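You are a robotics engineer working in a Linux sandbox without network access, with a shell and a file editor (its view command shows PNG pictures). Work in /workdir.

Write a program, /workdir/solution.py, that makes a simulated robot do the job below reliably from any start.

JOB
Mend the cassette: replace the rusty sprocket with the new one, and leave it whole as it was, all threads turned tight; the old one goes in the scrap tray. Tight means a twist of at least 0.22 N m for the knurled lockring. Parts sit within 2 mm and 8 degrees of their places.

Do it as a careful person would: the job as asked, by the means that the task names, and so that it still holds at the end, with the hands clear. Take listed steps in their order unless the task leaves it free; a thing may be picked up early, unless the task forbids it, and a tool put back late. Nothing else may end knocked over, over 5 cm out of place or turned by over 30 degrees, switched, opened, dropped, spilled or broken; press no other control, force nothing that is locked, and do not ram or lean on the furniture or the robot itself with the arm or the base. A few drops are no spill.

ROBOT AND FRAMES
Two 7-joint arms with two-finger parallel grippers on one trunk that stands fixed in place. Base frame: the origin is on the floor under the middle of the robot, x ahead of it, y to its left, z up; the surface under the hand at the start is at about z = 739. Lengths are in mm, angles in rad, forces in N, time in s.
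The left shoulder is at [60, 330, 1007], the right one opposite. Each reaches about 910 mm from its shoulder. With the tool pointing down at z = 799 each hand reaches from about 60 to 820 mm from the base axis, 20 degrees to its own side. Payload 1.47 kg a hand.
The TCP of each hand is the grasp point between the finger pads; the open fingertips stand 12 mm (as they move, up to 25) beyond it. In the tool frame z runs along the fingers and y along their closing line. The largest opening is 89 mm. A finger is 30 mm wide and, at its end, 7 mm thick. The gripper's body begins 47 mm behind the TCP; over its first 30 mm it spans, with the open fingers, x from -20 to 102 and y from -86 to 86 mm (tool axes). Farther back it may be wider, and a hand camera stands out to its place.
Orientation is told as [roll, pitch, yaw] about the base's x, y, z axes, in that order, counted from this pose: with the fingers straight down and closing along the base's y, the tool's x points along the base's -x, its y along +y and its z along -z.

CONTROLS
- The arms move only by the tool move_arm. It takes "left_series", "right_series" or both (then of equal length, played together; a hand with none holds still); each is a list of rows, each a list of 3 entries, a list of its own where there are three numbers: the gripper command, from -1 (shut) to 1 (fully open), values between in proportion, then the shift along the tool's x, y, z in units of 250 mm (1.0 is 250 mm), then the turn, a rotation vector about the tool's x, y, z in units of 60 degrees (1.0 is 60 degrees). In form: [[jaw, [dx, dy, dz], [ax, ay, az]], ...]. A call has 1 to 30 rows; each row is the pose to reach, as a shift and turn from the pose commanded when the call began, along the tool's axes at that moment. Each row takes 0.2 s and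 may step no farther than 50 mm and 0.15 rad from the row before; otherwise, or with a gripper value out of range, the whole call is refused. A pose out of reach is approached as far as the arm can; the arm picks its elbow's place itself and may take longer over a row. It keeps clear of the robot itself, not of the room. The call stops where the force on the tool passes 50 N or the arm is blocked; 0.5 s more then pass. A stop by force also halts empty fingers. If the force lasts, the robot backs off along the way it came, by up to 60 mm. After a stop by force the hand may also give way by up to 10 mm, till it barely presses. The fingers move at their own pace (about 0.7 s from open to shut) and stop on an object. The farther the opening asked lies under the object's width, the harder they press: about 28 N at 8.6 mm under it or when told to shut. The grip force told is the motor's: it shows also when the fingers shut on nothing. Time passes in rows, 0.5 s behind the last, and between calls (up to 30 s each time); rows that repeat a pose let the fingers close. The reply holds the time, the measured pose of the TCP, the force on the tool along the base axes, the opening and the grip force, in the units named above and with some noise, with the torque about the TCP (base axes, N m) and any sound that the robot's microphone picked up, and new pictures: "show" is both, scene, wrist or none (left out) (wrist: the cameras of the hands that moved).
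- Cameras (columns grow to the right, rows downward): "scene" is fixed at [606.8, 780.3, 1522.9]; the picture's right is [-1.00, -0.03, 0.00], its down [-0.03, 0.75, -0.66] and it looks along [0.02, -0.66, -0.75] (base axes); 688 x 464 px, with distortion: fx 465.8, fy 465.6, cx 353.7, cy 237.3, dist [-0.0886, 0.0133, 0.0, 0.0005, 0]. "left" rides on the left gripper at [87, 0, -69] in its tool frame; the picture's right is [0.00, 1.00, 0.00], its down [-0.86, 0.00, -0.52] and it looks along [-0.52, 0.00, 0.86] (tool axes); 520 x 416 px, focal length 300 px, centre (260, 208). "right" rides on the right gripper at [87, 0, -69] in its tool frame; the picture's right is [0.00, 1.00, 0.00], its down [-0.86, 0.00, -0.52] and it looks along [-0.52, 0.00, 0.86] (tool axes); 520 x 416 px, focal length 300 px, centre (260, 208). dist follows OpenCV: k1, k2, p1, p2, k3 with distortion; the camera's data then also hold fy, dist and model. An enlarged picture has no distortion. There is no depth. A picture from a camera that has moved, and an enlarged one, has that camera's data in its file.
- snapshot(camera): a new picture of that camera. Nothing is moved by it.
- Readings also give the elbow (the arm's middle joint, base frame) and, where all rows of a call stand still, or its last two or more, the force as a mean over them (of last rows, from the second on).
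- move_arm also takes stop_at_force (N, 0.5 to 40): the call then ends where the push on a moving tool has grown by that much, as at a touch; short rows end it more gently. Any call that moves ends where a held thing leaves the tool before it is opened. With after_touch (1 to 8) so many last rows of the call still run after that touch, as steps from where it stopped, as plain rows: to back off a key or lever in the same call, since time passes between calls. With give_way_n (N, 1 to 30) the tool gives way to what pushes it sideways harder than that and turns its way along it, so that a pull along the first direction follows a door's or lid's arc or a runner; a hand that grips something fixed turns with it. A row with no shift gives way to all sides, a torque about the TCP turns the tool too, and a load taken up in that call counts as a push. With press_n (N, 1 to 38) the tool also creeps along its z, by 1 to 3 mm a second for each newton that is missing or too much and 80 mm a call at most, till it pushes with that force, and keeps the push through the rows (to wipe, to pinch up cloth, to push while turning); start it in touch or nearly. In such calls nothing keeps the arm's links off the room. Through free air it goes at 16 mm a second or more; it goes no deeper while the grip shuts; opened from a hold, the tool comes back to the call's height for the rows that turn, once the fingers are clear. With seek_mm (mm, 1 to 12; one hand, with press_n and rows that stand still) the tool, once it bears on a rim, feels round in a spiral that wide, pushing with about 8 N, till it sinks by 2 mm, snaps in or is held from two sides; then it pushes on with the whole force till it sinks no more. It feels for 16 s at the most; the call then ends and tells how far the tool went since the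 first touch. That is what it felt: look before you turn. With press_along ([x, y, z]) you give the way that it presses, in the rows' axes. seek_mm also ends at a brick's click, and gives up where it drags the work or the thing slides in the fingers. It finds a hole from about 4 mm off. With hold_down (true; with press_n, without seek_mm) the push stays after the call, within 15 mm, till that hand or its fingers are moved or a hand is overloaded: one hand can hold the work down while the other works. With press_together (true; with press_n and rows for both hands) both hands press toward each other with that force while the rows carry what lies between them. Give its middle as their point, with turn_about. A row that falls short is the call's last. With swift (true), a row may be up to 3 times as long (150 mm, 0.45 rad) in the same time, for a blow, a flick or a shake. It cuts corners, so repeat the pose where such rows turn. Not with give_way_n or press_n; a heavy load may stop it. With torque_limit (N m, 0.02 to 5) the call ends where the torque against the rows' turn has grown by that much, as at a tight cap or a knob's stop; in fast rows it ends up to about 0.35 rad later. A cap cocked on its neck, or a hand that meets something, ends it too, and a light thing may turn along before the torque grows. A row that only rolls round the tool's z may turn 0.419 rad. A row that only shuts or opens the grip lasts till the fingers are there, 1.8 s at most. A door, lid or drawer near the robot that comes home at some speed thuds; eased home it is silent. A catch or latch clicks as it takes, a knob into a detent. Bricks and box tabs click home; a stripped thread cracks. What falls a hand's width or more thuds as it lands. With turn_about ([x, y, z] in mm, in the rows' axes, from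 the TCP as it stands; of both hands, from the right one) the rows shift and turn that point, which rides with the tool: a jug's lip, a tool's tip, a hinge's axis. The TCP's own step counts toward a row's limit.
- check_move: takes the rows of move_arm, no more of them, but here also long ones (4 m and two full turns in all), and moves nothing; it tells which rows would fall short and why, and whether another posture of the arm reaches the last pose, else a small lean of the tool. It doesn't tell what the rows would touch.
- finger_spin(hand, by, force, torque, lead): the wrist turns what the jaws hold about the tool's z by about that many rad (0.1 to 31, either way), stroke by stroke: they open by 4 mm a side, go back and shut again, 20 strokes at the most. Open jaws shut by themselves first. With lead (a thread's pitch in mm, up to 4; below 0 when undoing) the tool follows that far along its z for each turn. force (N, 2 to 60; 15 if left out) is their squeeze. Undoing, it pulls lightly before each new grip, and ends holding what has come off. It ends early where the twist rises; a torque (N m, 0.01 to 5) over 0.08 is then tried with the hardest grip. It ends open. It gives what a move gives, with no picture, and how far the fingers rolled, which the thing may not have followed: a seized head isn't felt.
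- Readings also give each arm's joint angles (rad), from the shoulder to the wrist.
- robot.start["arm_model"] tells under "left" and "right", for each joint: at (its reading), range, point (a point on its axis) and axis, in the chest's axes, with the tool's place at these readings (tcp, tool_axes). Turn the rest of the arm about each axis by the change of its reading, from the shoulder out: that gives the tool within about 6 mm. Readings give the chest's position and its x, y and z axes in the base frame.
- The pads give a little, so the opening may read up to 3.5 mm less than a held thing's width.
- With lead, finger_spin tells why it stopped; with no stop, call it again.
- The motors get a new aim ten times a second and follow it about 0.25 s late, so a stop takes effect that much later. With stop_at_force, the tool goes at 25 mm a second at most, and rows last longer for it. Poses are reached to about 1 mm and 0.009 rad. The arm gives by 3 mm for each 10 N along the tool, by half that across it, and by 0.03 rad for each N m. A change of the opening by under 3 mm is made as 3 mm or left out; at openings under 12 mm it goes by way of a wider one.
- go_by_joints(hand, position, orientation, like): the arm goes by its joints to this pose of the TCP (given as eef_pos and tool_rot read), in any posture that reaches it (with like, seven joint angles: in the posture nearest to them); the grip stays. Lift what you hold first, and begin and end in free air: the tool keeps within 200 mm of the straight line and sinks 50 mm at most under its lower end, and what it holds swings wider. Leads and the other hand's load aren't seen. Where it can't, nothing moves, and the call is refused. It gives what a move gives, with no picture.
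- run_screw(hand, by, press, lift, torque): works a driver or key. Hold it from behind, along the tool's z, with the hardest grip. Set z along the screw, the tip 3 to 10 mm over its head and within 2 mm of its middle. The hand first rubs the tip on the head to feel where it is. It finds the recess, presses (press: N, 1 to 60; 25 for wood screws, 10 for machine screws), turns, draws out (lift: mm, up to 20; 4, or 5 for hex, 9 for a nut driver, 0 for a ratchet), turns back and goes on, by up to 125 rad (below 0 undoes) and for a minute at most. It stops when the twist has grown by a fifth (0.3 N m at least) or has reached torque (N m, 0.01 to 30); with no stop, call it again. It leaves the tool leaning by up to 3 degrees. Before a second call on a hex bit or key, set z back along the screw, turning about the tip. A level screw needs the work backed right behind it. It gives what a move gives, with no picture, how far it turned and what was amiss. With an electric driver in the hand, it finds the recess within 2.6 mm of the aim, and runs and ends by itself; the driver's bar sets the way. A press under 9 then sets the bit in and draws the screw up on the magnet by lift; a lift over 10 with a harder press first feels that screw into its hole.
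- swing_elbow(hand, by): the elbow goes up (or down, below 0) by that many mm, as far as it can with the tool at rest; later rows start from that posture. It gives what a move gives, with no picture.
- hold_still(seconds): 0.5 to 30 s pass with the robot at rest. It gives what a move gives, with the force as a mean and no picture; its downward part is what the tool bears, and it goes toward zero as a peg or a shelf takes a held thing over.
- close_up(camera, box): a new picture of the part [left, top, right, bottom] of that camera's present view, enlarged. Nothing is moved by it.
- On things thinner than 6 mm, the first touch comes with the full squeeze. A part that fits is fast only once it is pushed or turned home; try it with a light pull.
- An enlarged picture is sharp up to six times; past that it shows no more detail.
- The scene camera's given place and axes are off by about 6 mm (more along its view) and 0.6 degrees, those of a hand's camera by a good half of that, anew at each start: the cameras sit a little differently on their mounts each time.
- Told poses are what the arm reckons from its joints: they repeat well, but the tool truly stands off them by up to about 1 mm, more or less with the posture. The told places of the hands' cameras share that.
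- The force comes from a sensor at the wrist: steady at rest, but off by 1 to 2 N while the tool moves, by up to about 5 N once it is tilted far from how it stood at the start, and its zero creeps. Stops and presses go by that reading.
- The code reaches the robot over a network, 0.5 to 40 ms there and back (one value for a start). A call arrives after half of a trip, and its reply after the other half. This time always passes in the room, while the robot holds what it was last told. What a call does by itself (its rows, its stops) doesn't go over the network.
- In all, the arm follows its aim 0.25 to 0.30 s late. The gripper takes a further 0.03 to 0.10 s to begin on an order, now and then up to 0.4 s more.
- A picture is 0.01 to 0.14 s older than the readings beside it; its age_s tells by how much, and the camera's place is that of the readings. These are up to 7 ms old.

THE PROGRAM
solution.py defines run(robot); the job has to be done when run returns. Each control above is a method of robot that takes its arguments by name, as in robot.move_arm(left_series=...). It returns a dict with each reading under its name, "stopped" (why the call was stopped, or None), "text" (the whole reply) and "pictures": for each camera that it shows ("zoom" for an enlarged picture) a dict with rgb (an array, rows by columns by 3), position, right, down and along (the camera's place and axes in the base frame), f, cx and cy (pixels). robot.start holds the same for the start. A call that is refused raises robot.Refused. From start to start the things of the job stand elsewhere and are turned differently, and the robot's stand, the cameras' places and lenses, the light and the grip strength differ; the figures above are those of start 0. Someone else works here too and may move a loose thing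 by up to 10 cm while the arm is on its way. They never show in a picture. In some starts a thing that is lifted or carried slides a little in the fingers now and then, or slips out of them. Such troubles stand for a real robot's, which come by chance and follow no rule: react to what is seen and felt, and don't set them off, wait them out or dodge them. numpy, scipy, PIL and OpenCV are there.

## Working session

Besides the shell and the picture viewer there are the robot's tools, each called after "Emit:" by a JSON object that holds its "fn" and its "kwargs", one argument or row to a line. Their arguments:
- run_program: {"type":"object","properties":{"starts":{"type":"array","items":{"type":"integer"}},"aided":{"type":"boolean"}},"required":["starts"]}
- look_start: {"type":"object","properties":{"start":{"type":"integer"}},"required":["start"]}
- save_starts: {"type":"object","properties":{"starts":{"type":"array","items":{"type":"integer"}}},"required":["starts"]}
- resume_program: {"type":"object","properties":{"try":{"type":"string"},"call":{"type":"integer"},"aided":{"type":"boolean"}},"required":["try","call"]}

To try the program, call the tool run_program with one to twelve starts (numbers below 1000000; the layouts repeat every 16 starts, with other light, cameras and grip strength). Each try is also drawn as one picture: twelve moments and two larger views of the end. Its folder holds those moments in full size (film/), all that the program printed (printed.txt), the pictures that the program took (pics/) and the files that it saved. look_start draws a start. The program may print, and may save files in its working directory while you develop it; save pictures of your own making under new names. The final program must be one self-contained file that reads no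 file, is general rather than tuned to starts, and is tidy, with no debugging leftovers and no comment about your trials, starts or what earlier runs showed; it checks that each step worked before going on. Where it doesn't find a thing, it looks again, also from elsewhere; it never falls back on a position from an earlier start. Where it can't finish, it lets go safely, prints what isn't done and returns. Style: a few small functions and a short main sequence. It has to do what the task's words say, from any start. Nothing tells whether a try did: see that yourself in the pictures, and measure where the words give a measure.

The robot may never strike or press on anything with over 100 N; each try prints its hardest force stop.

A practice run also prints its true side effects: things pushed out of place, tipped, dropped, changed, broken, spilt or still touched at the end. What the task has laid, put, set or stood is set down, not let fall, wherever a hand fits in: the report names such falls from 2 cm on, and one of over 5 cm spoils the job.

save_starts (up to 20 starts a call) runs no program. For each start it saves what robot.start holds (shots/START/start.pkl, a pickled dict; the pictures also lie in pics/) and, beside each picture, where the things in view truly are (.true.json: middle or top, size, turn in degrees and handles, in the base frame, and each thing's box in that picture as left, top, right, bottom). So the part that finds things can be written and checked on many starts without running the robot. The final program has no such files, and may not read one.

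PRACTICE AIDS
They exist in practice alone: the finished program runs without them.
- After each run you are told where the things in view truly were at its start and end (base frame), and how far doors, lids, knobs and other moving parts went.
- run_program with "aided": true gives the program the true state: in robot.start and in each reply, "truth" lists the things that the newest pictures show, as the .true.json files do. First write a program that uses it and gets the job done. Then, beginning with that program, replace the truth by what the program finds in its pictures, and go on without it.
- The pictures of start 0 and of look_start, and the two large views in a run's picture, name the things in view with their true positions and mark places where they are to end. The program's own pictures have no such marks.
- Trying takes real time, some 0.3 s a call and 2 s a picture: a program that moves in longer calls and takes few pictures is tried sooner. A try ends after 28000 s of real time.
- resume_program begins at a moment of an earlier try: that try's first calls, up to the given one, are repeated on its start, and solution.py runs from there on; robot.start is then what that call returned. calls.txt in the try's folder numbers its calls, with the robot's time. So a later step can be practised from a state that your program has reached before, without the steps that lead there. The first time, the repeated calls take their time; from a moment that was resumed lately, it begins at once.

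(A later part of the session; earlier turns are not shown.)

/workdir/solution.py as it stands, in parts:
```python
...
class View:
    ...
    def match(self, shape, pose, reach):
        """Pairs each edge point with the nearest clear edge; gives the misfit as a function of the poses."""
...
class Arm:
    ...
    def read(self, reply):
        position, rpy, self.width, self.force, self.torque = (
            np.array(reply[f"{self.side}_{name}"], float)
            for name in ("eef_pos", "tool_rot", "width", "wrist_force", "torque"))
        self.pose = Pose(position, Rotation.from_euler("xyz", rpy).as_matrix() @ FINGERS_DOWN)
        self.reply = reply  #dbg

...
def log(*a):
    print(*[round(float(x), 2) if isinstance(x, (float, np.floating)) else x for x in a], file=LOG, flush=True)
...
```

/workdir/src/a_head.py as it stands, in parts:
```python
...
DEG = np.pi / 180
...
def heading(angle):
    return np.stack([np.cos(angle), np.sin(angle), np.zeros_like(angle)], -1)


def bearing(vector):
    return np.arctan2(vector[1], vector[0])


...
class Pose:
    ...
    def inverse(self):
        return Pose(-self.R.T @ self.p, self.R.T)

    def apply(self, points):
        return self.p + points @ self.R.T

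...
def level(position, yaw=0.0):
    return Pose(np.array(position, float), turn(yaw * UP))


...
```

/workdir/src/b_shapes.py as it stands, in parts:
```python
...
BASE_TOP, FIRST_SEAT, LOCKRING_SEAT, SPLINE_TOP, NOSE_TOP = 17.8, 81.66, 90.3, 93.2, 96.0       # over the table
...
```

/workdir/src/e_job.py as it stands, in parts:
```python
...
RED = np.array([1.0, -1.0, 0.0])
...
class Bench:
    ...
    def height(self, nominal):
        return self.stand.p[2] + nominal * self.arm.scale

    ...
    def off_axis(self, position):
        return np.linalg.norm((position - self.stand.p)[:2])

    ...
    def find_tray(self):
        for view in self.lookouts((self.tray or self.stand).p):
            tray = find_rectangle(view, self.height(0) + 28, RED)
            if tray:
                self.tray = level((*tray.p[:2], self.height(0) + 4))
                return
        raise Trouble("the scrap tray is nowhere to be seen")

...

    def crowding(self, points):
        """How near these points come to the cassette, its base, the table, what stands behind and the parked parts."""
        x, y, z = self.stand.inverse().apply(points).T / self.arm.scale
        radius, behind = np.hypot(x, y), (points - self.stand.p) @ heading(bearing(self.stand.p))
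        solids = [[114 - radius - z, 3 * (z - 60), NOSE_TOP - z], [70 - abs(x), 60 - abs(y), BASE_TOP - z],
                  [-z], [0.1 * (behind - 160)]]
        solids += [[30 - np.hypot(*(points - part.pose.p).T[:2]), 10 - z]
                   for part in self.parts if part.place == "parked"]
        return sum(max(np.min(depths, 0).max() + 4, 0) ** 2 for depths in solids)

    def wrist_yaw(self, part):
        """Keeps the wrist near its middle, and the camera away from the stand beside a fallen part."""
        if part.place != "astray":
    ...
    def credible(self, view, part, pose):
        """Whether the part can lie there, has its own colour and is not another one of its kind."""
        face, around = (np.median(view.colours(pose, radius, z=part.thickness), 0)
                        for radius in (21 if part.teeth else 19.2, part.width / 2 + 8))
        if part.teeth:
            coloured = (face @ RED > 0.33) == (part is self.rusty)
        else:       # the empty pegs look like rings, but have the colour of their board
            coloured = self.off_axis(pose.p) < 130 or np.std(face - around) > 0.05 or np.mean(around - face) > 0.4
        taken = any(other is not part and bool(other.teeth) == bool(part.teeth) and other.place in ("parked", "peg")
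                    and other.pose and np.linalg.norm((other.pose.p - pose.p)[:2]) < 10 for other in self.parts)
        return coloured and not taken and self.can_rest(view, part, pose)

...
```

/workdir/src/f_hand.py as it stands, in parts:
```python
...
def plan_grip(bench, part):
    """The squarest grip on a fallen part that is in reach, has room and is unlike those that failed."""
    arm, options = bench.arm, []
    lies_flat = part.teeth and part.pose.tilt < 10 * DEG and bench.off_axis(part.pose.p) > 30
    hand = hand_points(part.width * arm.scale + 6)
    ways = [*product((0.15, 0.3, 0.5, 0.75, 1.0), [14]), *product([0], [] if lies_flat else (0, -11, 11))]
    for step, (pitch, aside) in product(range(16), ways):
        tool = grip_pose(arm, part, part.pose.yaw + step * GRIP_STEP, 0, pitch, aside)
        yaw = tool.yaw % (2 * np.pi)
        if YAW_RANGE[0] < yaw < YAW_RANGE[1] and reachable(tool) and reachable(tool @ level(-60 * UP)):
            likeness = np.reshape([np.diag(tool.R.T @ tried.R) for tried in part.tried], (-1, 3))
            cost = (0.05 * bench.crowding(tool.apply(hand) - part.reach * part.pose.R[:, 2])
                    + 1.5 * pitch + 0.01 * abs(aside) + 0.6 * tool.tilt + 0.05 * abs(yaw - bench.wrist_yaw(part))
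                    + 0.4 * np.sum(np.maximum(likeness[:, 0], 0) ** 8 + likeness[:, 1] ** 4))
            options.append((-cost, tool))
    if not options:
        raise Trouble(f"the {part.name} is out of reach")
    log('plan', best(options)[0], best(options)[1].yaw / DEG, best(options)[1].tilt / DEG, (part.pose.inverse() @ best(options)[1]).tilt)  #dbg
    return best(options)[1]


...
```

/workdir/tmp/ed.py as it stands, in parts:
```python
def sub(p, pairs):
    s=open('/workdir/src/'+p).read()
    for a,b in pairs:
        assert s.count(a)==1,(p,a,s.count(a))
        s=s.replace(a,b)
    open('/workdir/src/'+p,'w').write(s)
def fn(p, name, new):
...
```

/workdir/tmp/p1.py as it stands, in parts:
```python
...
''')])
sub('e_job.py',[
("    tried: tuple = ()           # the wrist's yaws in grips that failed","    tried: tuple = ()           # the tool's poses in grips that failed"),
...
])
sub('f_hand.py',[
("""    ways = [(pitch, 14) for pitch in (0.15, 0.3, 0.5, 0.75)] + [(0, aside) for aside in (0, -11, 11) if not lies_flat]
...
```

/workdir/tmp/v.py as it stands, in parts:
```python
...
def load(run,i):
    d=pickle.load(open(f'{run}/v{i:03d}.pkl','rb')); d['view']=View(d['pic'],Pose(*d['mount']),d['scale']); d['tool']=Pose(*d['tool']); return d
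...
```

```bash
cd /workdir && cat src/c_vision.py src/z_dbg.py build.py; cat tmp/pl.py; cat tmp/ed.py; cat mkres
```

```text
# ---------------------------------------------------------------- vision

def sample(image, uv):
    uv = (uv - 0.5).astype(np.float32)
    return cv2.remap(image, uv[..., 0], uv[..., 1], cv2.INTER_LINEAR, borderMode=cv2.BORDER_REPLICATE)


def edge_field(image):
    """The direction of the edges as cosine and sine of the doubled angle, fading out where there is none."""
    gx, gy = (cv2.Scharr(image, cv2.CV_32F, *order) for order in ((1, 0), (0, 1)))
    xx, yy, xy = ((a * b).sum(2) for a, b in ((gx, gx), (gy, gy), (gx, gy)))
    noise = 8 * np.percentile((xx + yy)[xx + yy > 0], 25) + 0.003
    return np.dstack([yy - xx, -2 * xy]) / (xx + yy + np.float32(noise))[..., None]


class View:
    """A picture of the hand camera, with the camera's true pose and the scale of the parts."""

    def __init__(self, picture, mount, scale):
        self.told = Pose(np.array(picture["position"], float),
                         np.column_stack([picture["right"], picture["down"], picture["along"]]))
        self.camera, self.scale = self.told @ mount, scale
        self.f, self.centre = picture["f"], np.array([picture["cx"], picture["cy"]])
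        self.image = np.log(cv2.GaussianBlur(np.float32(picture["rgb"]), (0, 0), 1.0) + 20)
        self.field = edge_field(self.image)
        self.heeded = np.ones(self.image.shape[:2], np.float32)

    def project(self, points, camera=None):
        local = (camera or self.camera).inverse().apply(points)
        return self.centre + self.f * local[..., :2] / np.maximum(local[..., 2:], 1)

    def shows(self, uv):
        return np.all((uv > 2) & (uv < np.array(self.image.shape[1::-1]) - 2), -1)

    def pixel_size(self, position):
        return self.camera.inverse().apply(position)[2] / self.f

    def nearer(self, pose, share):
        return pose.moved(share * (self.camera.p - pose.p))

    def flatten(self, plane, half, cell):
        """The picture laid onto a plane, and which of its cells the picture covers."""
        steps = np.arange(-half, half + 1) * cell
        x, y = np.meshgrid(steps, steps)
        uv = self.project(plane.apply(np.dstack([x, y, 0 * x])))
        blur = max(0.5 * cell / self.pixel_size(plane.p), 0.3)
        return sample(cv2.GaussianBlur(self.image, (0, 0), blur), uv), self.shows(uv) & (sample(self.heeded, uv) > 0.5)

    def edges(self, shape, pose):
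        points, tangents = visible_edges(shape, pose.inverse().apply(self.camera.p) / self.scale)
        return points * self.scale, tangents

    def search(self, shape, guess, radius, turns=(0.0,), cell=0.35):
        """The best score and pose of the shape, shifted in the plane of the guess and turned in it."""
        size = max(plate.outer.max() for plate in shape) * self.scale
        plane = guess @ level(max(plate.top for plate in shape) * self.scale * UP)
        cell = max(cell, 0.7 * self.pixel_size(plane.p), (radius + size) / 350)
        half, reach = int((size + 12) / cell), int(radius / cell)
        flat, covered = self.flatten(plane, half + reach, cell)
        field = edge_field(flat) * covered[..., None]
        eye, results = plane.inverse().apply(self.camera.p), []
        for angle in turns:
            pose = guess @ level((0, 0, 0), angle)
            points, tangents = self.edges(shape, pose)
            points = (plane.inverse() @ pose).apply(points)
            cells = np.round((eye + (points - eye) * eye[2] / (eye[2] - points[:, 2:])) / cell).astype(int)
            inside = np.abs(cells).max(1) <= half
            doubled = heading(2 * (np.arctan2(tangents[:, 1], tangents[:, 0]) + angle))
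            template = np.zeros((2 * half + 1, 2 * half + 1, 2), np.float32)
            np.add.at(template, (half + cells[inside, 1], half + cells[inside, 0]), doubled[inside, :2])
            _, score, _, (i, j) = cv2.minMaxLoc(cv2.matchTemplate(field, template / len(points), cv2.TM_CCORR))
            results.append((score, pose.moved(plane.R @ [(i - reach) * cell, (j - reach) * cell, 0])))
        score, pose = best(results)
        if radius > 5 and np.linalg.norm(pose.p - guess.p) > 2:
            return self.search(shape, pose, 5, cell=cell)       # the shape looks a little different from there
        return score, pose

    def outline(self, shape, pose):
        """The shape's edge points in view, their places in the picture and their directions there."""
        points, tangents = self.edges(shape, pose)
        uv = self.project(pose.apply(points))
        along = self.project(pose.apply(points + 0.1 * tangents)) - uv
        along /= np.linalg.norm(along, axis=1, keepdims=True)
        shown = self.shows(uv)
        return points[shown], uv[shown], along[shown]

    def ignore(self, shape, pose):
        """Leaves these edges out of later searches."""
        for u, v in self.outline(shape, pose)[1]:
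            cv2.circle(self.heeded, (int(u), int(v)), 2, 0, -1)

    def colours(self, pose, radius, angles=ANGLES[::30], z=0.0):
        return sample(self.image, self.project(pose.apply((radius * heading(angles) + z * UP) * self.scale))[None])[0]

    def match(self, shape, pose, reach):
        """Pairs each edge point with the nearest clear edge; gives the misfit as a function of the poses."""
        points, uv, along = self.outline(shape, pose)
        normals = along[:, ::-1] * [1, -1]
        offsets = np.linspace(-1, 1, 41) * max(2.0, reach / self.pixel_size(pose.apply(points.mean(0))))
        line = uv[:, None] + offsets[:, None] * normals[:, None]
        ahead, behind = (np.exp(sample(self.image, line + side * normals[:, None])) for side in (1, -1))
        contrast = np.linalg.norm((ahead - behind) / ahead.mean(1, keepdims=True), axis=2)
        peaks = contrast * (contrast >= cv2.dilate(contrast, np.ones((1, 7))))
        peaks[:, [0, -1]] = 0
        merit = peaks / (peaks + 0.06) * (1 - 0.5 * np.linspace(-1, 1, 41) ** 2)
        found = uv + offsets[merit.argmax(1), None] * normals
        weighted = normals * merit.max(1)[:, None]

        def misfit(at, camera=None, growth=1.0):
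            return ((self.project(at.apply(points * growth), camera) - found) * weighted).sum(1)
        return misfit

    def refine(self, shape, pose, rise=0.05, tilt=0.0005):
        """Fits the pose to the edges; rise and tilt tell how far its height and lean may be off."""
        spread = np.array([20, 20, rise, tilt, tilt, 0.1])
        x = np.zeros(6)

        def posed(x):
            return pose.moved(*np.split(x * spread, 2))
        for reach in (1.2, 0.8, 0.5, 0.4):
            misfit = self.match(shape, posed(x), reach)
            x = least_squares(lambda x: np.r_[soften(misfit(posed(x))), 3 * x], x, max_nfev=12).x
        return posed(x)

    def score(self, shape, pose):
        """How well the shape's edges show, from 0 to 1."""
        _, uv, along = self.outline(shape, pose)
        doubled = heading(2 * np.arctan2(along[:, 1], along[:, 0]))[:, :2]
        return (sample(self.field, uv[None])[0] * doubled).sum() / len(self.edges(shape, pose)[0])

    def locate(self, shape, guess, turns, thorough):
        """Scores and poses of a shape near the guess; if thorough, it may also lie higher, lower or aslant."""
        found = [self.search(shape, guess, 25, turns)]
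        if thorough:
            leans = [0.25 * ring * heading(side * np.pi / 3 / ring) for ring in (1, 2, 3) for side in range(6 * ring)]
            for tilts, shares in (([0 * UP], np.arange(-0.12, 0.1, 0.03)), (leans, (-0.08, -0.04, 0, 0.04))):
                results = [self.search(shape, level(self.nearer(guess, share).p).moved(0, tilt), 28, turns[::2], 0.7)
                           for tilt in tilts for share in shares]
                found += sorted(results, key=lambda result: -result[0])[:4]
        for _ in range(2):
            found = [(_, self.refine(shape, pose, rise=5, tilt=0.15)) for _, pose in found]
        return [(self.score(shape, pose), pose) for _, pose in found]


def best(results):
    return max(results, key=lambda result: result[0])


def soften(misfit):
    return misfit / np.sqrt(1 + np.abs(misfit) / 0.7)


def find_rectangle(view, z, colour):
    """The pose of the squarest hand-sized patch of this colour that shows whole at this height, or None."""
    plane, half, cell = level((*view.camera.p[:2], z)), 330, 1.5
    flat, covered = view.flatten(plane, half, cell)
    inner = cv2.erode(np.uint8(covered), np.ones((5, 5)))
    record, found = 0.85, None
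    for threshold in np.arange(0.1, 1.3, 0.05):
        mask = cv2.morphologyEx(np.uint8(covered & (flat @ colour > threshold)), cv2.MORPH_OPEN, np.ones((3, 3)))
        for contour in cv2.findContours(mask, cv2.RETR_EXTERNAL, cv2.CHAIN_APPROX_SIMPLE)[0]:
            (i, j), (a, b), angle = cv2.minAreaRect(contour)
            if (95 < min(a, b) * cell and max(a, b) * cell < 175 and cv2.contourArea(contour) > 0.3 * a * b
                    and inner[contour[..., 1], contour[..., 0]].all()):
                squareness = cv2.contourArea(cv2.convexHull(contour)) / (a * b)
                if squareness > record:
                    record = squareness
                    found = plane @ level(((i - half) * cell, (j - half) * cell, 0), (angle + 90 * (b > a)) * DEG)
    log('rectangle', record, found and found.p)  #dbg
    return found


def find_free_spot(view, wish, stand):
    """The place nearest to the wished one where the table is bare and the hand clears the stand."""
    half, cell = 130, 2.0
    flat, covered = view.flatten(level(wish), half, cell)
    rough = cv2.morphologyEx(cv2.GaussianBlur(flat, (0, 0), 0.7), cv2.MORPH_GRADIENT, np.ones((3, 3))).max(2) > 0.16
    room = cell * cv2.distanceTransform(np.uint8(covered & ~rough), cv2.DIST_L2, 5)
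    y, x = np.mgrid[-half:half + 1, -half:half + 1] * cell
    distance = np.hypot(wish[0] + x - stand[0], wish[1] + y - stand[1])
    spot = np.argmax(10 * np.minimum(np.minimum(room, distance - 100), 62) - np.hypot(x, y))
    log('spot', x.flat[spot], y.flat[spot], room.flat[spot])  #dbg
    return wish + (x.flat[spot], y.flat[spot], 0)


def turn_to_mark(view, pose, teeth):
    """The sprocket's pose turned by whole teeth to agree with its yellow mark; None if no mark shows."""
    angles = np.arange(teeth) * 2 * np.pi / teeth
    yellow = np.mean([view.colours(pose, radius, angles + MARK_ANGLE + side * DEG, SPROCKET)
                      for side in (-5, 0, 5) for radius in (18.0, 18.8, 19.5)], 0) @ [0.5, 0.5, -1]
    log('   mark', np.sort(yellow - np.median(yellow))[-2:], yellow.argmax())  #dbg
    return pose @ level((0, 0, 0), angles[yellow.argmax()]) if yellow.max() > np.median(yellow) + 0.25 else None


def turn_to_grooves(view, pose, plate, teeth):
    """The sprocket's pose turned by whole teeth to agree with the grooves in its bore."""
    rim, face = (view.colours(pose, radius, ANGLES, SPROCKET) for radius in (17.1, 18.6))
    unlike = np.minimum(np.linalg.norm(rim - face, axis=1), 0.3)
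    fits = [unlike @ np.roll(plate.inner - plate.inner.mean(), tooth * len(ANGLES) // teeth) for tooth in range(teeth)]
    log('   grooves', np.sort(fits)[-3:], np.argmax(fits))  #dbg
    return pose @ level((0, 0, 0), 2 * np.pi * np.argmax(fits) / teeth)


import pickle, time
np.set_printoptions(precision=2, suppress=True, linewidth=200)
LOG = open('log.txt', 'w'); COUNT = [0]
def log(*a):
    print(*[round(float(x), 2) if isinstance(x, (float, np.floating)) else x for x in a], file=LOG, flush=True)
def note(a, options):
    r = a.reply
    ex = [l for l in r['text'].split('\n') if not l.startswith(('left_', 'right_', 'chest', 'time')) and 'mean' not in l and 'allow' not in l and 'so far' not in l and l.strip()]
    log(f"      t={r['time']:.1f}", a.pose.p, f"yaw={a.pose.yaw/DEG:.1f} w={a.width}", a.force, f"Tz={a.torque[2]}", np.round(r[a.side+'_joint angles'],1)[[0,1,6]], options or '', ' | '.join(ex).replace('the force on the tool changed by as much as was asked','F').replace('(left hand)','').split('; the commanded')[0][:220])
def keep(a, picture):
    COUNT[0] += 1
    pickle.dump(dict(pic=picture, tool=(a.pose.p, a.pose.R), width=a.width, mount=(a.mount.p, a.mount.R), scale=a.scale), open(f'v{COUNT[0]:03d}.pkl', 'wb'))
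    log('   picture', COUNT[0])
def save_state(bench, part, goal):
    COUNT.append(0); a = bench.arm; P = lambda p: p and (p.p.tolist(), p.R.tolist())
    log('STATE', len(COUNT) - 1, part.name, part.place, '->', goal, 't=%.1f' % max(a.reply['time'], bench.helper.reply['time']))
    open(f'state{len(COUNT) - 1}.txt', 'w').write(repr(dict(time=a.reply['time'], mount=P(a.mount), scale=float(a.scale), stand=P(bench.stand), tray=P(bench.tray), opening=float(a.opening),
        parts={p.name: (P(p.pose), p.place, bool(p.overturned)) for p in bench.parts}, part=part.name, goal=goal)))
def load_state(robot, s):
    b = Bench(robot); P = lambda p: p and Pose(np.array(p[0]), np.array(p[1])); N = {p.name: p for p in b.parts}
    b.arm.mount, b.arm.scale, b.stand, b.tray, b.arm.opening = P(s['mount']), s['scale'], P(s['stand']), P(s['tray']), s['opening']
    steps = [(p, 'parked') for p in b.above[::-1]] + [(b.rusty, 'tray')] + [(p, 'hub') for p in [b.new] + b.above]
    for n, (p, place, o) in s['parts'].items(): N[n].pose, N[n].place, N[n].overturned = P(p), place, o
    return b, steps[[(p.name, d) for p, d in steps].index((s['part'], s['goal'])):]
import sys,glob
src=''.join(open(f).read() for f in sorted(glob.glob('/workdir/src/[a-h]_*.py')))
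if 'final' in sys.argv: src=''.join(l for l in src.splitlines(True) if not l.rstrip().endswith('#dbg'))
else: src+='\n\n'+open('/workdir/src/z_dbg.py').read()+''.join('\n'+open(f).read() for f in sys.argv[1:])
compile(src,'solution.py','exec'); open('/workdir/solution.py','w').write(src); print(len(src.splitlines()),'lines')
import sys,os; os.chdir('/tmp'); sys.path.insert(0,'/workdir')
from solution import *
import solution as S
class R:
    def hold_still(s,seconds): return {f'{a}_{k}':v for a in ('left','right') for k,v in dict(eef_pos=[0,0,0],tool_rot=[0,0,0],width=0,wrist_force=[0,0,0],torque=[0,0,0]).items()}
for run_,k in (('031_start131',12),('031_start129',13),('031_start129',17),('031_start126',10)):
    b,steps=load_state(R(),eval(open(f'/workdir/runs/{run_}/state{k}.txt').read())); part=steps[0][0]
    print(run_,part.name)
    for _ in range(4):
        g=plan_grip(b,part); part.tried+=(g,); rel=g.inverse()@part.pose
        print('  yaw %.0f tilt %.0f rel tilt %.0f'%(g.yaw/DEG%360,g.tilt/DEG,rel.tilt/DEG),rel.p.round(), round(b.crowding(g.apply(hand_points(part.width+6)))))
def sub(p, pairs):
    s=open('/workdir/src/'+p).read()
    for a,b in pairs:
        assert s.count(a)==1,(p,a,s.count(a))
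        s=s.replace(a,b)
    open('/workdir/src/'+p,'w').write(s)
def fn(p, name, new):
    "replace a top-level function or a method"
    import re
    s=open('/workdir/src/'+p).read()
    m=re.search(r'^( *)def '+name+r'\(', s, re.M); ind=m.group(1)
    e=re.compile(r'\n+(?= {0,%d}[^\s)])'%len(ind)).search(s, m.end())
    end=e.start() if e else len(s.rstrip('\n'))
    s=s[:m.start()]+new.strip('\n')+s[end:] if new.strip() else s[:m.start()]+s[e.end():]
    open('/workdir/src/'+p,'w').write(s)
#!/bin/bash
# mkres rundir statenumber [nsteps]
echo "STATE = $(cat runs/$1/state$2.txt)" > tmp/x7.py
cat >> tmp/x7.py <<F
def run(robot):
    b, steps = load_state(robot, STATE)
    for part, goal in steps[:${3:-99}]:
        print(part.name, goal, bring(b, part, goal))
    raise SystemExit('harness')
F
python3 build.py tmp/x7.py
```

```bash
cd /workdir && ls shots | head -30; python3 - <<'E'
import json,glob
for s in range(0,16):
    fs=glob.glob(f'shots/{s}/pics/*scene*.true.json')
    if not fs: continue
    d=json.load(open(fs[0]))
    it=d if isinstance(d,list) else d.get('things',d)
    for t in (it if isinstance(it,list) else it.values()):
        if 'tray' in str(t)[:80]: print(s,t)
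E
./lg 042_start3 170 | grep -n -A60 "rusty sprocket astray" | head -120
```

```text
0
1
10
11
12
13
14
15
16
17
2
21
23
24
25
27
3
32
37
39
4
40
41
43
48
5
53
56
6
64
0 {'name': 'scrap tray', 'centre': [658.0, -85.0, 754.0], 'size': [131.0, 118.0, 30.0], 'yaw': -103.0, 'tilt': 0, 'foot_top_z': [739.0, 769.0], 'box': [317, 161, 377, 211]}
1 {'name': 'scrap tray', 'centre': [638.0, -166.0, 744.0], 'size': [138.0, 114.0, 28.0], 'yaw': -123.0, 'tilt': 0, 'foot_top_z': [730.0, 758.0], 'box': [371, 341, 466, 422]}
2 {'name': 'scrap tray', 'centre': [636.0, -117.0, 751.0], 'size': [147.0, 126.0, 28.0], 'yaw': -97.0, 'tilt': 0, 'foot_top_z': [737.0, 766.0], 'box': [367, 164, 437, 217]}
3 {'name': 'scrap tray', 'centre': [670.0, -109.0, 748.0], 'size': [135.0, 111.0, 28.0], 'yaw': -127.0, 'tilt': 0, 'foot_top_z': [734.0, 762.0], 'box': [494, 309, 579, 382]}
4 {'name': 'scrap tray', 'centre': [628.0, -45.0, 748.0], 'size': [145.0, 123.0, 31.0], 'yaw': -60.0, 'tilt': 0, 'foot_top_z': [732.0, 763.0], 'box': [410, 157, 434, 208]}
6 {'name': 'scrap tray', 'centre': [654.0, -80.0, 752.0], 'size': [142.0, 122.0, 30.0], 'yaw': -109.0, 'tilt': 0, 'foot_top_z': [737.0, 767.0], 'box': [369, 162, 446, 220]}
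8 {'name': 'scrap tray', 'centre': [754.0, -95.0, 745.0], 'size': [134.0, 128.0, 28.0], 'yaw': -49.0, 'tilt': 0, 'foot_top_z': [731.0, 759.0], 'box': [368, 315, 488, 432]}
9 {'name': 'scrap tray', 'centre': [614.0, 36.0, 750.0], 'size': [143.0, 113.0, 30.0], 'yaw': -52.0, 'tilt': 0, 'foot_top_z': [735.0, 765.0], 'box': [378, 288, 426, 306]}
10 {'name': 'scrap tray', 'centre': [644.0, -59.0, 758.0], 'size': [130.0, 114.0, 29.0], 'yaw': -62.0, 'tilt': 0, 'foot_top_z': [744.0, 773.0], 'box': [364, 307, 450, 376]}
11 {'name': 'scrap tray', 'centre': [700.0, -80.0, 745.0], 'size': [138.0, 118.0, 28.0], 'yaw': -96.0, 'tilt': 0, 'foot_top_z': [731.0, 759.0], 'box': [350, 304, 442, 352]}
12 {'name': 'scrap tray', 'centre': [678.0, -76.0, 747.0], 'size': [151.0, 118.0, 31.0], 'yaw': -76.0, 'tilt': 0, 'foot_top_z': [732.0, 763.0], 'box': [363, 283, 454, 364]}
13 {'name': 'scrap tray', 'centre': [717.0, -98.0, 765.0], 'size': [142.0, 116.0, 32.0], 'yaw': -91.0, 'tilt': 0, 'foot_top_z': [749.0, 781.0], 'box': [382, 153, 461, 217]}
14 {'name': 'scrap tray', 'centre': [558.0, -123.0, 759.0], 'size': [147.0, 127.0, 31.0], 'yaw': -98.0, 'tilt': 0, 'foot_top_z': [743.0, 774.0], 'box': [417, 394, 455, 424]}
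63:STATE 7 rusty sprocket astray -> tray t=318.1
64-TRUTH [(([712.0, -1.0, 753.0], -122.0, 0), array([64., 37., 18.]))]
65-sight rusty sprocket 0.47 [712.22  -0.95 750.83] [ 29.03 -30.82   7.15] 6.84 0.82 0.36 True [0.47 0.44]
66-scan 0.61 [711.83  -1.24 750.61] 0.0
67-sight rusty sprocket 0.72 [711.72  -0.71 750.73] [-0.11  0.53  0.13] 6.85 0.88 0.37 True [0.72 0.59]
68-   mark [0.06 0.33] 9
69-plan -0.46 103.28 8.59 0.15
70-depth [-0.06 -0.13  5.72]
71-MISHAP rusty sprocket the fingers do not get round the rusty sprocket
72:STATE 8 rusty sprocket astray -> tray t=367.0
73-TRUTH [(([712.0, -1.0, 753.0], -122.0, 0), array([64., 37., 18.]))]
74-sight rusty sprocket 0.84 [711.71  -0.49 750.74] [-0.    0.23  0.01] -121.76 0.86 0.37 True [0.84 0.59]
75-   mark [0.07 0.33] 0
76-plan -1.26 103.24 8.59 0.15
77-depth [ 0.19  0.28 -4.19]
78-grasped rusty sprocket 59.47 [-13.75   0.21  17.1 ] [ 0.9 -0.1  1.3]
79-DROP [ 68.  38. 144.]
80-MISHAP rusty sprocket dropped
81:STATE 9 rusty sprocket astray -> tray t=402.5
82-TRUTH [(([708.0, -22.0, 746.0], -126.0, 22), array([86., 38., 11.]))]
83-sight rusty sprocket 0.58 [707.83 -21.   743.32] [ -1.97 -27.48  -0.37] 5.44 22.24 0.33 True [0.58 0.51]
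84-   mark [0.06 0.4 ] 9
85-sight rusty sprocket 0.82 [708.04 -21.25 744.69] [ 0.2  -0.25  1.37] -122.49 23.12 0.34 True [0.82 0.59]
86-   mark [0.04 0.37] 0
87-plan -1.03 99.22 10.65 0.5
88-MISHAP rusty sprocket something is in the way to the rusty sprocket
89:STATE 10 rusty sprocket astray -> tray t=439.3
90-TRUTH [(([708.0, -22.0, 746.0], -126.0, 22), array([86., 38., 11.]))]
91-sight rusty sprocket 0.65 [708.03 -21.43 744.15] [-0.01 -0.18 -0.54] 5.57 22.25 0.33 True [0.65 0.61]
92-   mark [0.04 0.37] 9
93-plan -1.81 99.71 10.28 0.5
94-MISHAP rusty sprocket something is in the way to the rusty sprocket
95:STATE 11 rusty sprocket astray -> tray t=465.9
96-TRUTH [(([708.0, -22.0, 746.0], -126.0, 22), array([86., 38., 11.]))]
97-sight rusty sprocket 0.65 [707.96 -21.48 744.04] [-0.06 -0.05 -0.11] 5.56 22.46 0.33 True [0.65 0.61]
98-   mark [0.04 0.34] 9
99-plan -2.71 99.25 11.24 0.5
100-MISHAP rusty sprocket something is in the way to the rusty sprocket
101:STATE 12 rusty sprocket astray -> tray t=492.8
102-TRUTH [(([708.0, -22.0, 746.0], -126.0, 22), array([86., 38., 11.]))]
103-sight rusty sprocket 0.65 [707.73 -21.   744.27] [-0.23  0.48  0.23] 5.19 18.35 0.33 True [0.65 0.61]
104-   mark [0.04 0.32] 9
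105-plan -3.4 99.98 12.89 0.5
106-MISHAP rusty sprocket something is in the way to the rusty sprocket
107:STATE 13 rusty sprocket astray -> tray t=519.7
108-TRUTH [(([708.0, -22.0, 746.0], -126.0, 22), array([86., 38., 11.]))]
109-sight rusty sprocket 0.65 [707.75 -20.98 744.72] [0.02 0.02 0.45] 4.86 16.24 0.34 True [0.65 0.61]
110-   mark [0.04 0.3 ] 9
111-plan -3.83 144.85 17.61 0.3
112-depth [-0.53 -0.    1.56]
113-MISHAP rusty sprocket the rusty sprocket is not squarely in the fingers
114:STATE 14 rusty sprocket astray -> tray t=552.6
115-TRUTH [(([708.0, -33.0, 744.0], -131.0, 18), array([96., 40.,  9.]))]
116-sight rusty sprocket 0.36 [717.06 -29.75 745.24] [ 9.31 -8.77  0.53] -119.75 22.33 0.43 True [0.36 0.24]
117-scan 0.45 [559.23 -35.7  736.77] 0.0
118-scan 0.36 [519.47  54.37 736.77] 0.0
119-scan 0.35 [717.42 -29.62 737.78] 25.78
120-scan 0.28 [685.67  64.96 827.73] 0.0
121-scan 0.45 [559.92 -34.45 736.77] 0.0
122-scan 0.29 [522.59  57.67 736.77] 0.0
123-scan 0.45 [559.66 -36.95 736.77] 0.0
124-scan 0.38 [520.38  49.75 736.77] 0.0
125-scan 0.35 [546.01 145.49 750.61] 0.0
126-scan 0.33 [689.21  71.24 827.73] 0.0
127-scan 0.32 [716.65 -32.84 736.19] 25.78
128-scan 0.22 [558.91 -31.76 736.77] 0.0
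129-scan 0.47 [716.87 411.52 750.61] 0.0
130-scan 0.32 [544.79 148.83 736.77] 0.0
131-scan 0.2 [700.99 322.06 736.77] 0.0
132-scan 0.67 [716.84 409.94 750.61] 0.0
133-scan 0.16 [650.92 400.23 736.77] 0.0
134-scan 0.45 [565.35 -34.48 736.77] 0.0
135-scan 0.29 [534.25  58.09 736.77] 0.0
136-scan 0.41 [565.23 -37.5  736.77] 0.0
137-scan 0.39 [538.26  44.13 713.41] 25.78
138-scan 0.32 [540.49 146.16 736.77] 0.0
139-scan 0.25 [563.01 -31.56 736.77] 0.0
140-scan 0.33 [540.16 148.72 736.77] 0.0
141-scan 0.2 [554.91 135.18 712.8 ] 25.78
142-scan 0.19 [302.93 392.14 736.77] 0.0
143-MISHAP rusty sprocket the rusty sprocket is nowhere to be seen
144:STATE 15 rusty sprocket astray -> tray t=668.2
145-TRUTH [(([717.0, -30.0, 747.0], -120.0, 24), array([92., 48., 12.]))]
146-sight rusty sprocket 0.36 [717.08 -29.68 745.34] [ 9.33 -8.7   0.62] -119.85 21.98 0.42 True [0.36 0.24]
147-scan 0.45 [559.57 -36.5  736.77] 0.0
148-scan 0.35 [717.62 -29.72 737.76] 25.78
149-scan 0.31 [689.45  68.99 827.73] 0.0
150-scan 0.31 [525.85  49.22 750.61] 0.0
151-scan 0.2 [573.71 -35.42 750.61] 0.0
152-scan 0.45 [559.65 -34.17 736.77] 0.0
153-scan 0.29 [681.9   58.67 827.73] 0.0
154-scan 0.47 [560.09 -36.06 736.77] 0.0
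155-scan 0.37 [526.73  54.38 736.77] 0.0
156-scan 0.34 [545.48 144.12 750.61] 0.0
157-scan 0.33 [716.9  -32.23 736.5 ] 25.78
158-scan 0.33 [689.32  71.78 827.73] 0.0
159-scan 0.22 [702.97  63.35 736.77] 0.0
160-scan 0.46 [716.55 411.37 750.61] 0.0
161-scan 0.31 [543.88 148.94 736.77] 0.0
162-scan 0.21 [700.5  322.15 736.77] 0.0
163-scan 0.67 [716.97 409.97 750.61] 0.0
164-scan 0.15 [806.57 393.58 736.77] 0.0
165-scan 0.44 [563.59 -34.42 736.77] 0.0
166-scan 0.31 [540.86  65.38 712.66] 25.78
167-scan 0.22 [559.   163.42 712.1 ] 25.78
168-scan 0.4 [565.27 -35.62 736.77] 0.0
169-scan 0.39 [538.79  43.94 713.68] 25.78
170-scan 0.34 [539.83 145.78 736.77] 0.0
171-scan 0.22 [563.04 -31.17 736.77] 0.0
172-scan 0.34 [540.83 147.11 736.77] 0.0
173-scan 0.2 [303.72 258.94 736.77] 0.0
174-scan 0.16 [309.78 399.24 750.61] 0.0
175-MISHAP rusty sprocket the rusty sprocket is nowhere to be seen
176-STATE 16 new sprocket peg -> hub t=796.1
177-sight new sprocket 0.69 [716.23 410.76 752.87] [0.24 0.28 0.16] -51.2 0.2 -0.01 False [0.69 0.59]
178-   mark [0.01 1.31] 0
179-depth [ 0.2   0.32 -0.12]
180-grasped new sprocket 59.47 [-0.1   0.37 16.03] [ 0.5  0.2 -0.3]
181-levered -0.1 [-3.91  0.3  12.05] 25.6
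182-stand 0.52 0.52 [687.55  69.26 734.79] -101.26
```

```bash
cd /workdir && cp -r src src_bak6 && python3 - <<'E'
import sys; sys.path.insert(0,'tmp')
from ed import *
sub('e_job.py',[
("self.tray = level((*tray.p[:2], self.height(0) + 4))","self.tray = level((*tray.p[:2], self.height(0) + 4), tray.yaw)"),
("(face @ RED > 0.33)","(face @ RED > 0.24)"),
])
fn('e_job.py','crowding','''
    def crowding(self, points):
        """How near these points come to the stand, the table, the tray, the parked parts and what stands behind."""
        x, y, z = self.stand.inverse().apply(points).T / self.arm.scale
        radius, behind = np.hypot(x, y), (points - self.stand.p) @ heading(bearing(self.stand.p))
        off_rim = np.max(abs(self.tray.inverse().apply(points))[:, :2] - (68, 58), 1)
        solids = [[114 - radius - z, 3 * (z - 60), NOSE_TOP - z], [70 - abs(x), 60 - abs(y), BASE_TOP - z],
                  [-z], [5 - abs(off_rim), 30 - z], [0.1 * (behind - 160)]]
        solids += [[30 - np.hypot(*(points - part.pose.p).T[:2]), 10 - z]
                   for part in self.parts if part.place == "parked"]
        return sum(max(np.min(depths, 0).max() + 4, 0) ** 2 for depths in solids)
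''')
sub('f_hand.py',[
("    lies_flat = part.teeth and part.pose.tilt < 10 * DEG and bench.off_axis(part.pose.p) > 30\n",
 "    too_thin = part.teeth and bench.off_axis(part.pose.p) > 30      # for a square grip, unless its edge stands free\n"),
("    ways = [*product((0.15, 0.3, 0.5, 0.75, 1.0), [14]), *product([0], [] if lies_flat else (0, -11, 11))]\n",
 "    ways = [(pitch, 14 * np.sign(pitch)) for pitch in (-0.3, -0.15, 0.15, 0.3, 0.5, 0.75, 1.0)]\n"
 "    ways += [] if too_thin else [(0, 0), (0, -11), (0, 11)]\n"),
("+ 1.5 * pitch + 0.01 * abs(aside) + 0.6 * tool.tilt + 0.05 * abs(yaw - bench.wrist_yaw(part))\n",
 "+ max(1.5 * pitch, -2.5 * pitch) + 0.01 * abs(aside) + 0.6 * tool.tilt\n                    + 0.05 * abs(yaw - bench.wrist_yaw(part))\n"),
])
E
python3 build.py; python3 tmp/pl.py
grep -h "^sight.* sprocket" runs/0{39,42,31,28}_start*/log.txt 2>/dev/null | head -3; ls runs/039_start132 | head
```

```text
1298 lines
031_start131 upper spacer
  yaw 135 tilt 57 rel tilt 57 [-14.   0.  24.] 21
  yaw 112 tilt 57 rel tilt 57 [-14.   0.  24.] 23
  yaw 135 tilt 57 rel tilt 57 [-14.   0.  24.] 21
  yaw 112 tilt 57 rel tilt 57 [-14.   0.  24.] 23
031_start129 12 tooth sprocket
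  yaw 268 tilt 25 rel tilt 9 [-14.   0.  23.] 0
  yaw 66 tilt 4 rel tilt 17 [-14.   0.  23.] 0
  yaw 88 tilt 25 rel tilt 9 [14.  0. 23.] 0
  yaw 246 tilt 25 rel tilt 9 [-14.  -0.  23.] 0
031_start129 lockring
  yaw 90 tilt 7 rel tilt 0 [ 0.  0. 24.] 12
  yaw 158 tilt 7 rel tilt 0 [ 0.  0. 24.] 22
  yaw 45 tilt 7 rel tilt 0 [-0. -0. 24.] 0
  yaw 203 tilt 7 rel tilt 0 [-0. -0. 24.] 2
031_start126 13 tooth sprocket
  yaw 93 tilt 0 rel tilt 0 [ 0.  0. 22.] 0
  yaw 26 tilt 0 rel tilt 0 [ 0.  0. 22.] 0
  yaw 161 tilt 0 rel tilt 0 [ 0.  0. 22.] 0
  yaw 228 tilt 0 rel tilt 0 [ 0.  0. 22.] 0
sight new sprocket 0.62 [538.01 494.63 748.89] [ 0.72 -0.45  1.2 ] -5.11 0.52 0.07 False [0.62 0.62]
sight rusty sprocket 0.71 [638.84 167.26 819.43] [ 4.21  1.88 -1.64] -7.98 28.14 0.52 True [0.71 0.43]
sight new sprocket 0.65 [537.93 494.54 748.7 ] [-0.08 -0.09 -0.19] -30.75 0.28 0.08 False [0.65 0.62]
calls.txt
film
film.png
log.txt
pics
printed.txt
solution.py
state1.txt
state10.txt
state11.txt
```

```bash
cd /workdir && python3 - <<'E'
import glob,re,numpy as np
R=[];O=[]
for f in glob.glob('runs/0[234]*_start*/log.txt'):
    for l in open(f):
        m=re.match(r'sight (.*) sprocket ([\d.]+) .*\] (\S+) (\S+) (\S+) (True|False)',l)
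        if m and float(m[2])>0.55:
            (R if m[1]=='rusty' else O).append((float(m[5]),f.split('/')[1]))
R.sort();O.sort()
print(len(R),R[:12],R[-3:]);print(len(O),O[:3],O[-12:])
E
awk 'length>120{print FILENAME": "FNR": "length}' <(python3 build.py final >/dev/null; cat solution.py); python3 -m pyflakes solution.py; python3 build.py; timeout 500 python3 fuzz.py 3 | tail -8
```

```text
14 [(0.33, '042_start3'), (0.33, '042_start3'), (0.33, '042_start3'), (0.33, '042_start3'), (0.34, '042_start3'), (0.34, '042_start3'), (0.36, '030_start3'), (0.37, '042_start3'), (0.37, '042_start3'), (0.52, '039_start132'), (0.53, '030_start6'), (0.53, '042_start8')] [(0.53, '042_start8'), (0.54, '030_start10'), (0.55, '030_start10')]
400 [(-0.09, '030_start2'), (-0.06, '042_start3'), (-0.04, '028_start115')] [(0.15, '030_start1'), (0.15, '030_start1'), (0.15, '030_start1'), (0.15, '030_start1'), (0.15, '030_start1'), (0.15, '039_start143'), (0.16, '028_start119'), (0.16, '028_start119'), (0.16, '030_start1'), (0.16, '030_start1'), (0.16, '042_start1'), (0.17, '028_start119')]
1298 lines
The cassette is mended and tight.

3 done
not run: [(418, 'self.aim.p[2] = self.pose.p[2] - self.fo'), (446, 'except self.robot.Refused as refusal:'), (447, 'print("No change of posture:", refusal)'), (476, 'self.move(self.aim.moved(gain * np.clip('), (594, 'arm.unfold(above)'), (597, 'arm.aim = arm.pose'), (628, 'continue'), (782, 'return'), (794, 'return "tray"'), (796, 'return "peg"'), (810, 'part.pose, part.place = last, "astray"'), (811, 'raise Lost(f"the {part.name} is nowhere '), (928, 'arm, upright = bench.arm, bench.arm.aim'), (929, 'arm.opening = float(arm.width) - 10     '), (930, 'for side, press in ((1, 6), (-1, 6), (1,'), (931, 'shoulder = level(bench.held.p + (0, 19 *'), (932, 'arm.move(arm.aim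, rest=4, press_n=press)'), (933, 'arm.move(arm.aim @ shoulder.moved(0, (11'), (934, 'arm.lift(8 + press, step=3, rest=3)'), (936, 'arm.aim = arm.pose'), (937, 'check_grip(arm, bench.new)'), (938, 'if arm.force[2] > unloaded - 1.4:'), (939, 'return arm.set_opening(0)'), (940, 'arm.move(upright, step=2, swing=0.04)'), (954, 'arm.pause(5)')]
python3.13: No module named pyflakes
/workdir/solution.py:331: RuntimeWarning: overflow encountered in multiply
  room = cell * cv2.distanceTransform(np.uint8(covered & ~rough), cv2.DIST_L2, 5)
/workdir/solution.py:412: UserWarning: Gimbal lock detected. Setting third angle to zero since it is not possible to uniquely determine all angles.
  reply = self.robot.move_arm(**{f"{self.side}_series": rows}, **options)
/workdir/solution.py:442: UserWarning: Gimbal lock detected. Setting third angle to zero since it is not possible to uniquely determine all angles.
  self.read(self.robot.go_by_joints(hand=self.side, position=list(goal.p), orientation=list(rpy),
```

```bash
cd /workdir && sed -i 's/(face @ RED > 0.24)/(face @ RED > 0.25)/' src/e_job.py && python3 build.py final && python3 - <<'E'
import ast,re,collections
s=open('solution.py').read(); t=ast.parse(s)
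words=collections.Counter(re.findall(r'[A-Za-z_]\w*',s))
names=set()
for n in ast.walk(t):
    if isinstance(n,(ast.FunctionDef,ast.ClassDef)): names.add(n.name)
    if isinstance(n,ast.Name) and isinstance(n.ctx,ast.Store): names.add(n.id)
    if isinstance(n,ast.Attribute) and isinstance(n.ctx,ast.Store): names.add(n.attr)
    if isinstance(n,ast.alias): names.add(n.asname or n.name)
    if isinstance(n,ast.arg): names.add(n.arg)
print('once:',[n for n in names if words[n]<2])
for f in ast.walk(t):
    if isinstance(f,ast.FunctionDef):
        st={n.id for n in ast.walk(f) if isinstance(n,ast.Name) and isinstance(n.ctx,ast.Store)}|{a.arg for a in f.args.args}
        ld={n.id for n in ast.walk(f) if isinstance(n,ast.Name) and isinstance(n.ctx,ast.Load)}
        u=st-ld-{'_','self'}
        if u: print(f.name,u)
print([ (i+1,len(l)) for i,l in enumerate(s.splitlines()) if len(l)>120], 'log(' in s.replace('np.log(',''), 'open(' in s, 'dbg' in s)
E
```

```text
1240 lines
once: ['run', '__matmul__']
spacer {'overturned'}
[] False False False
```

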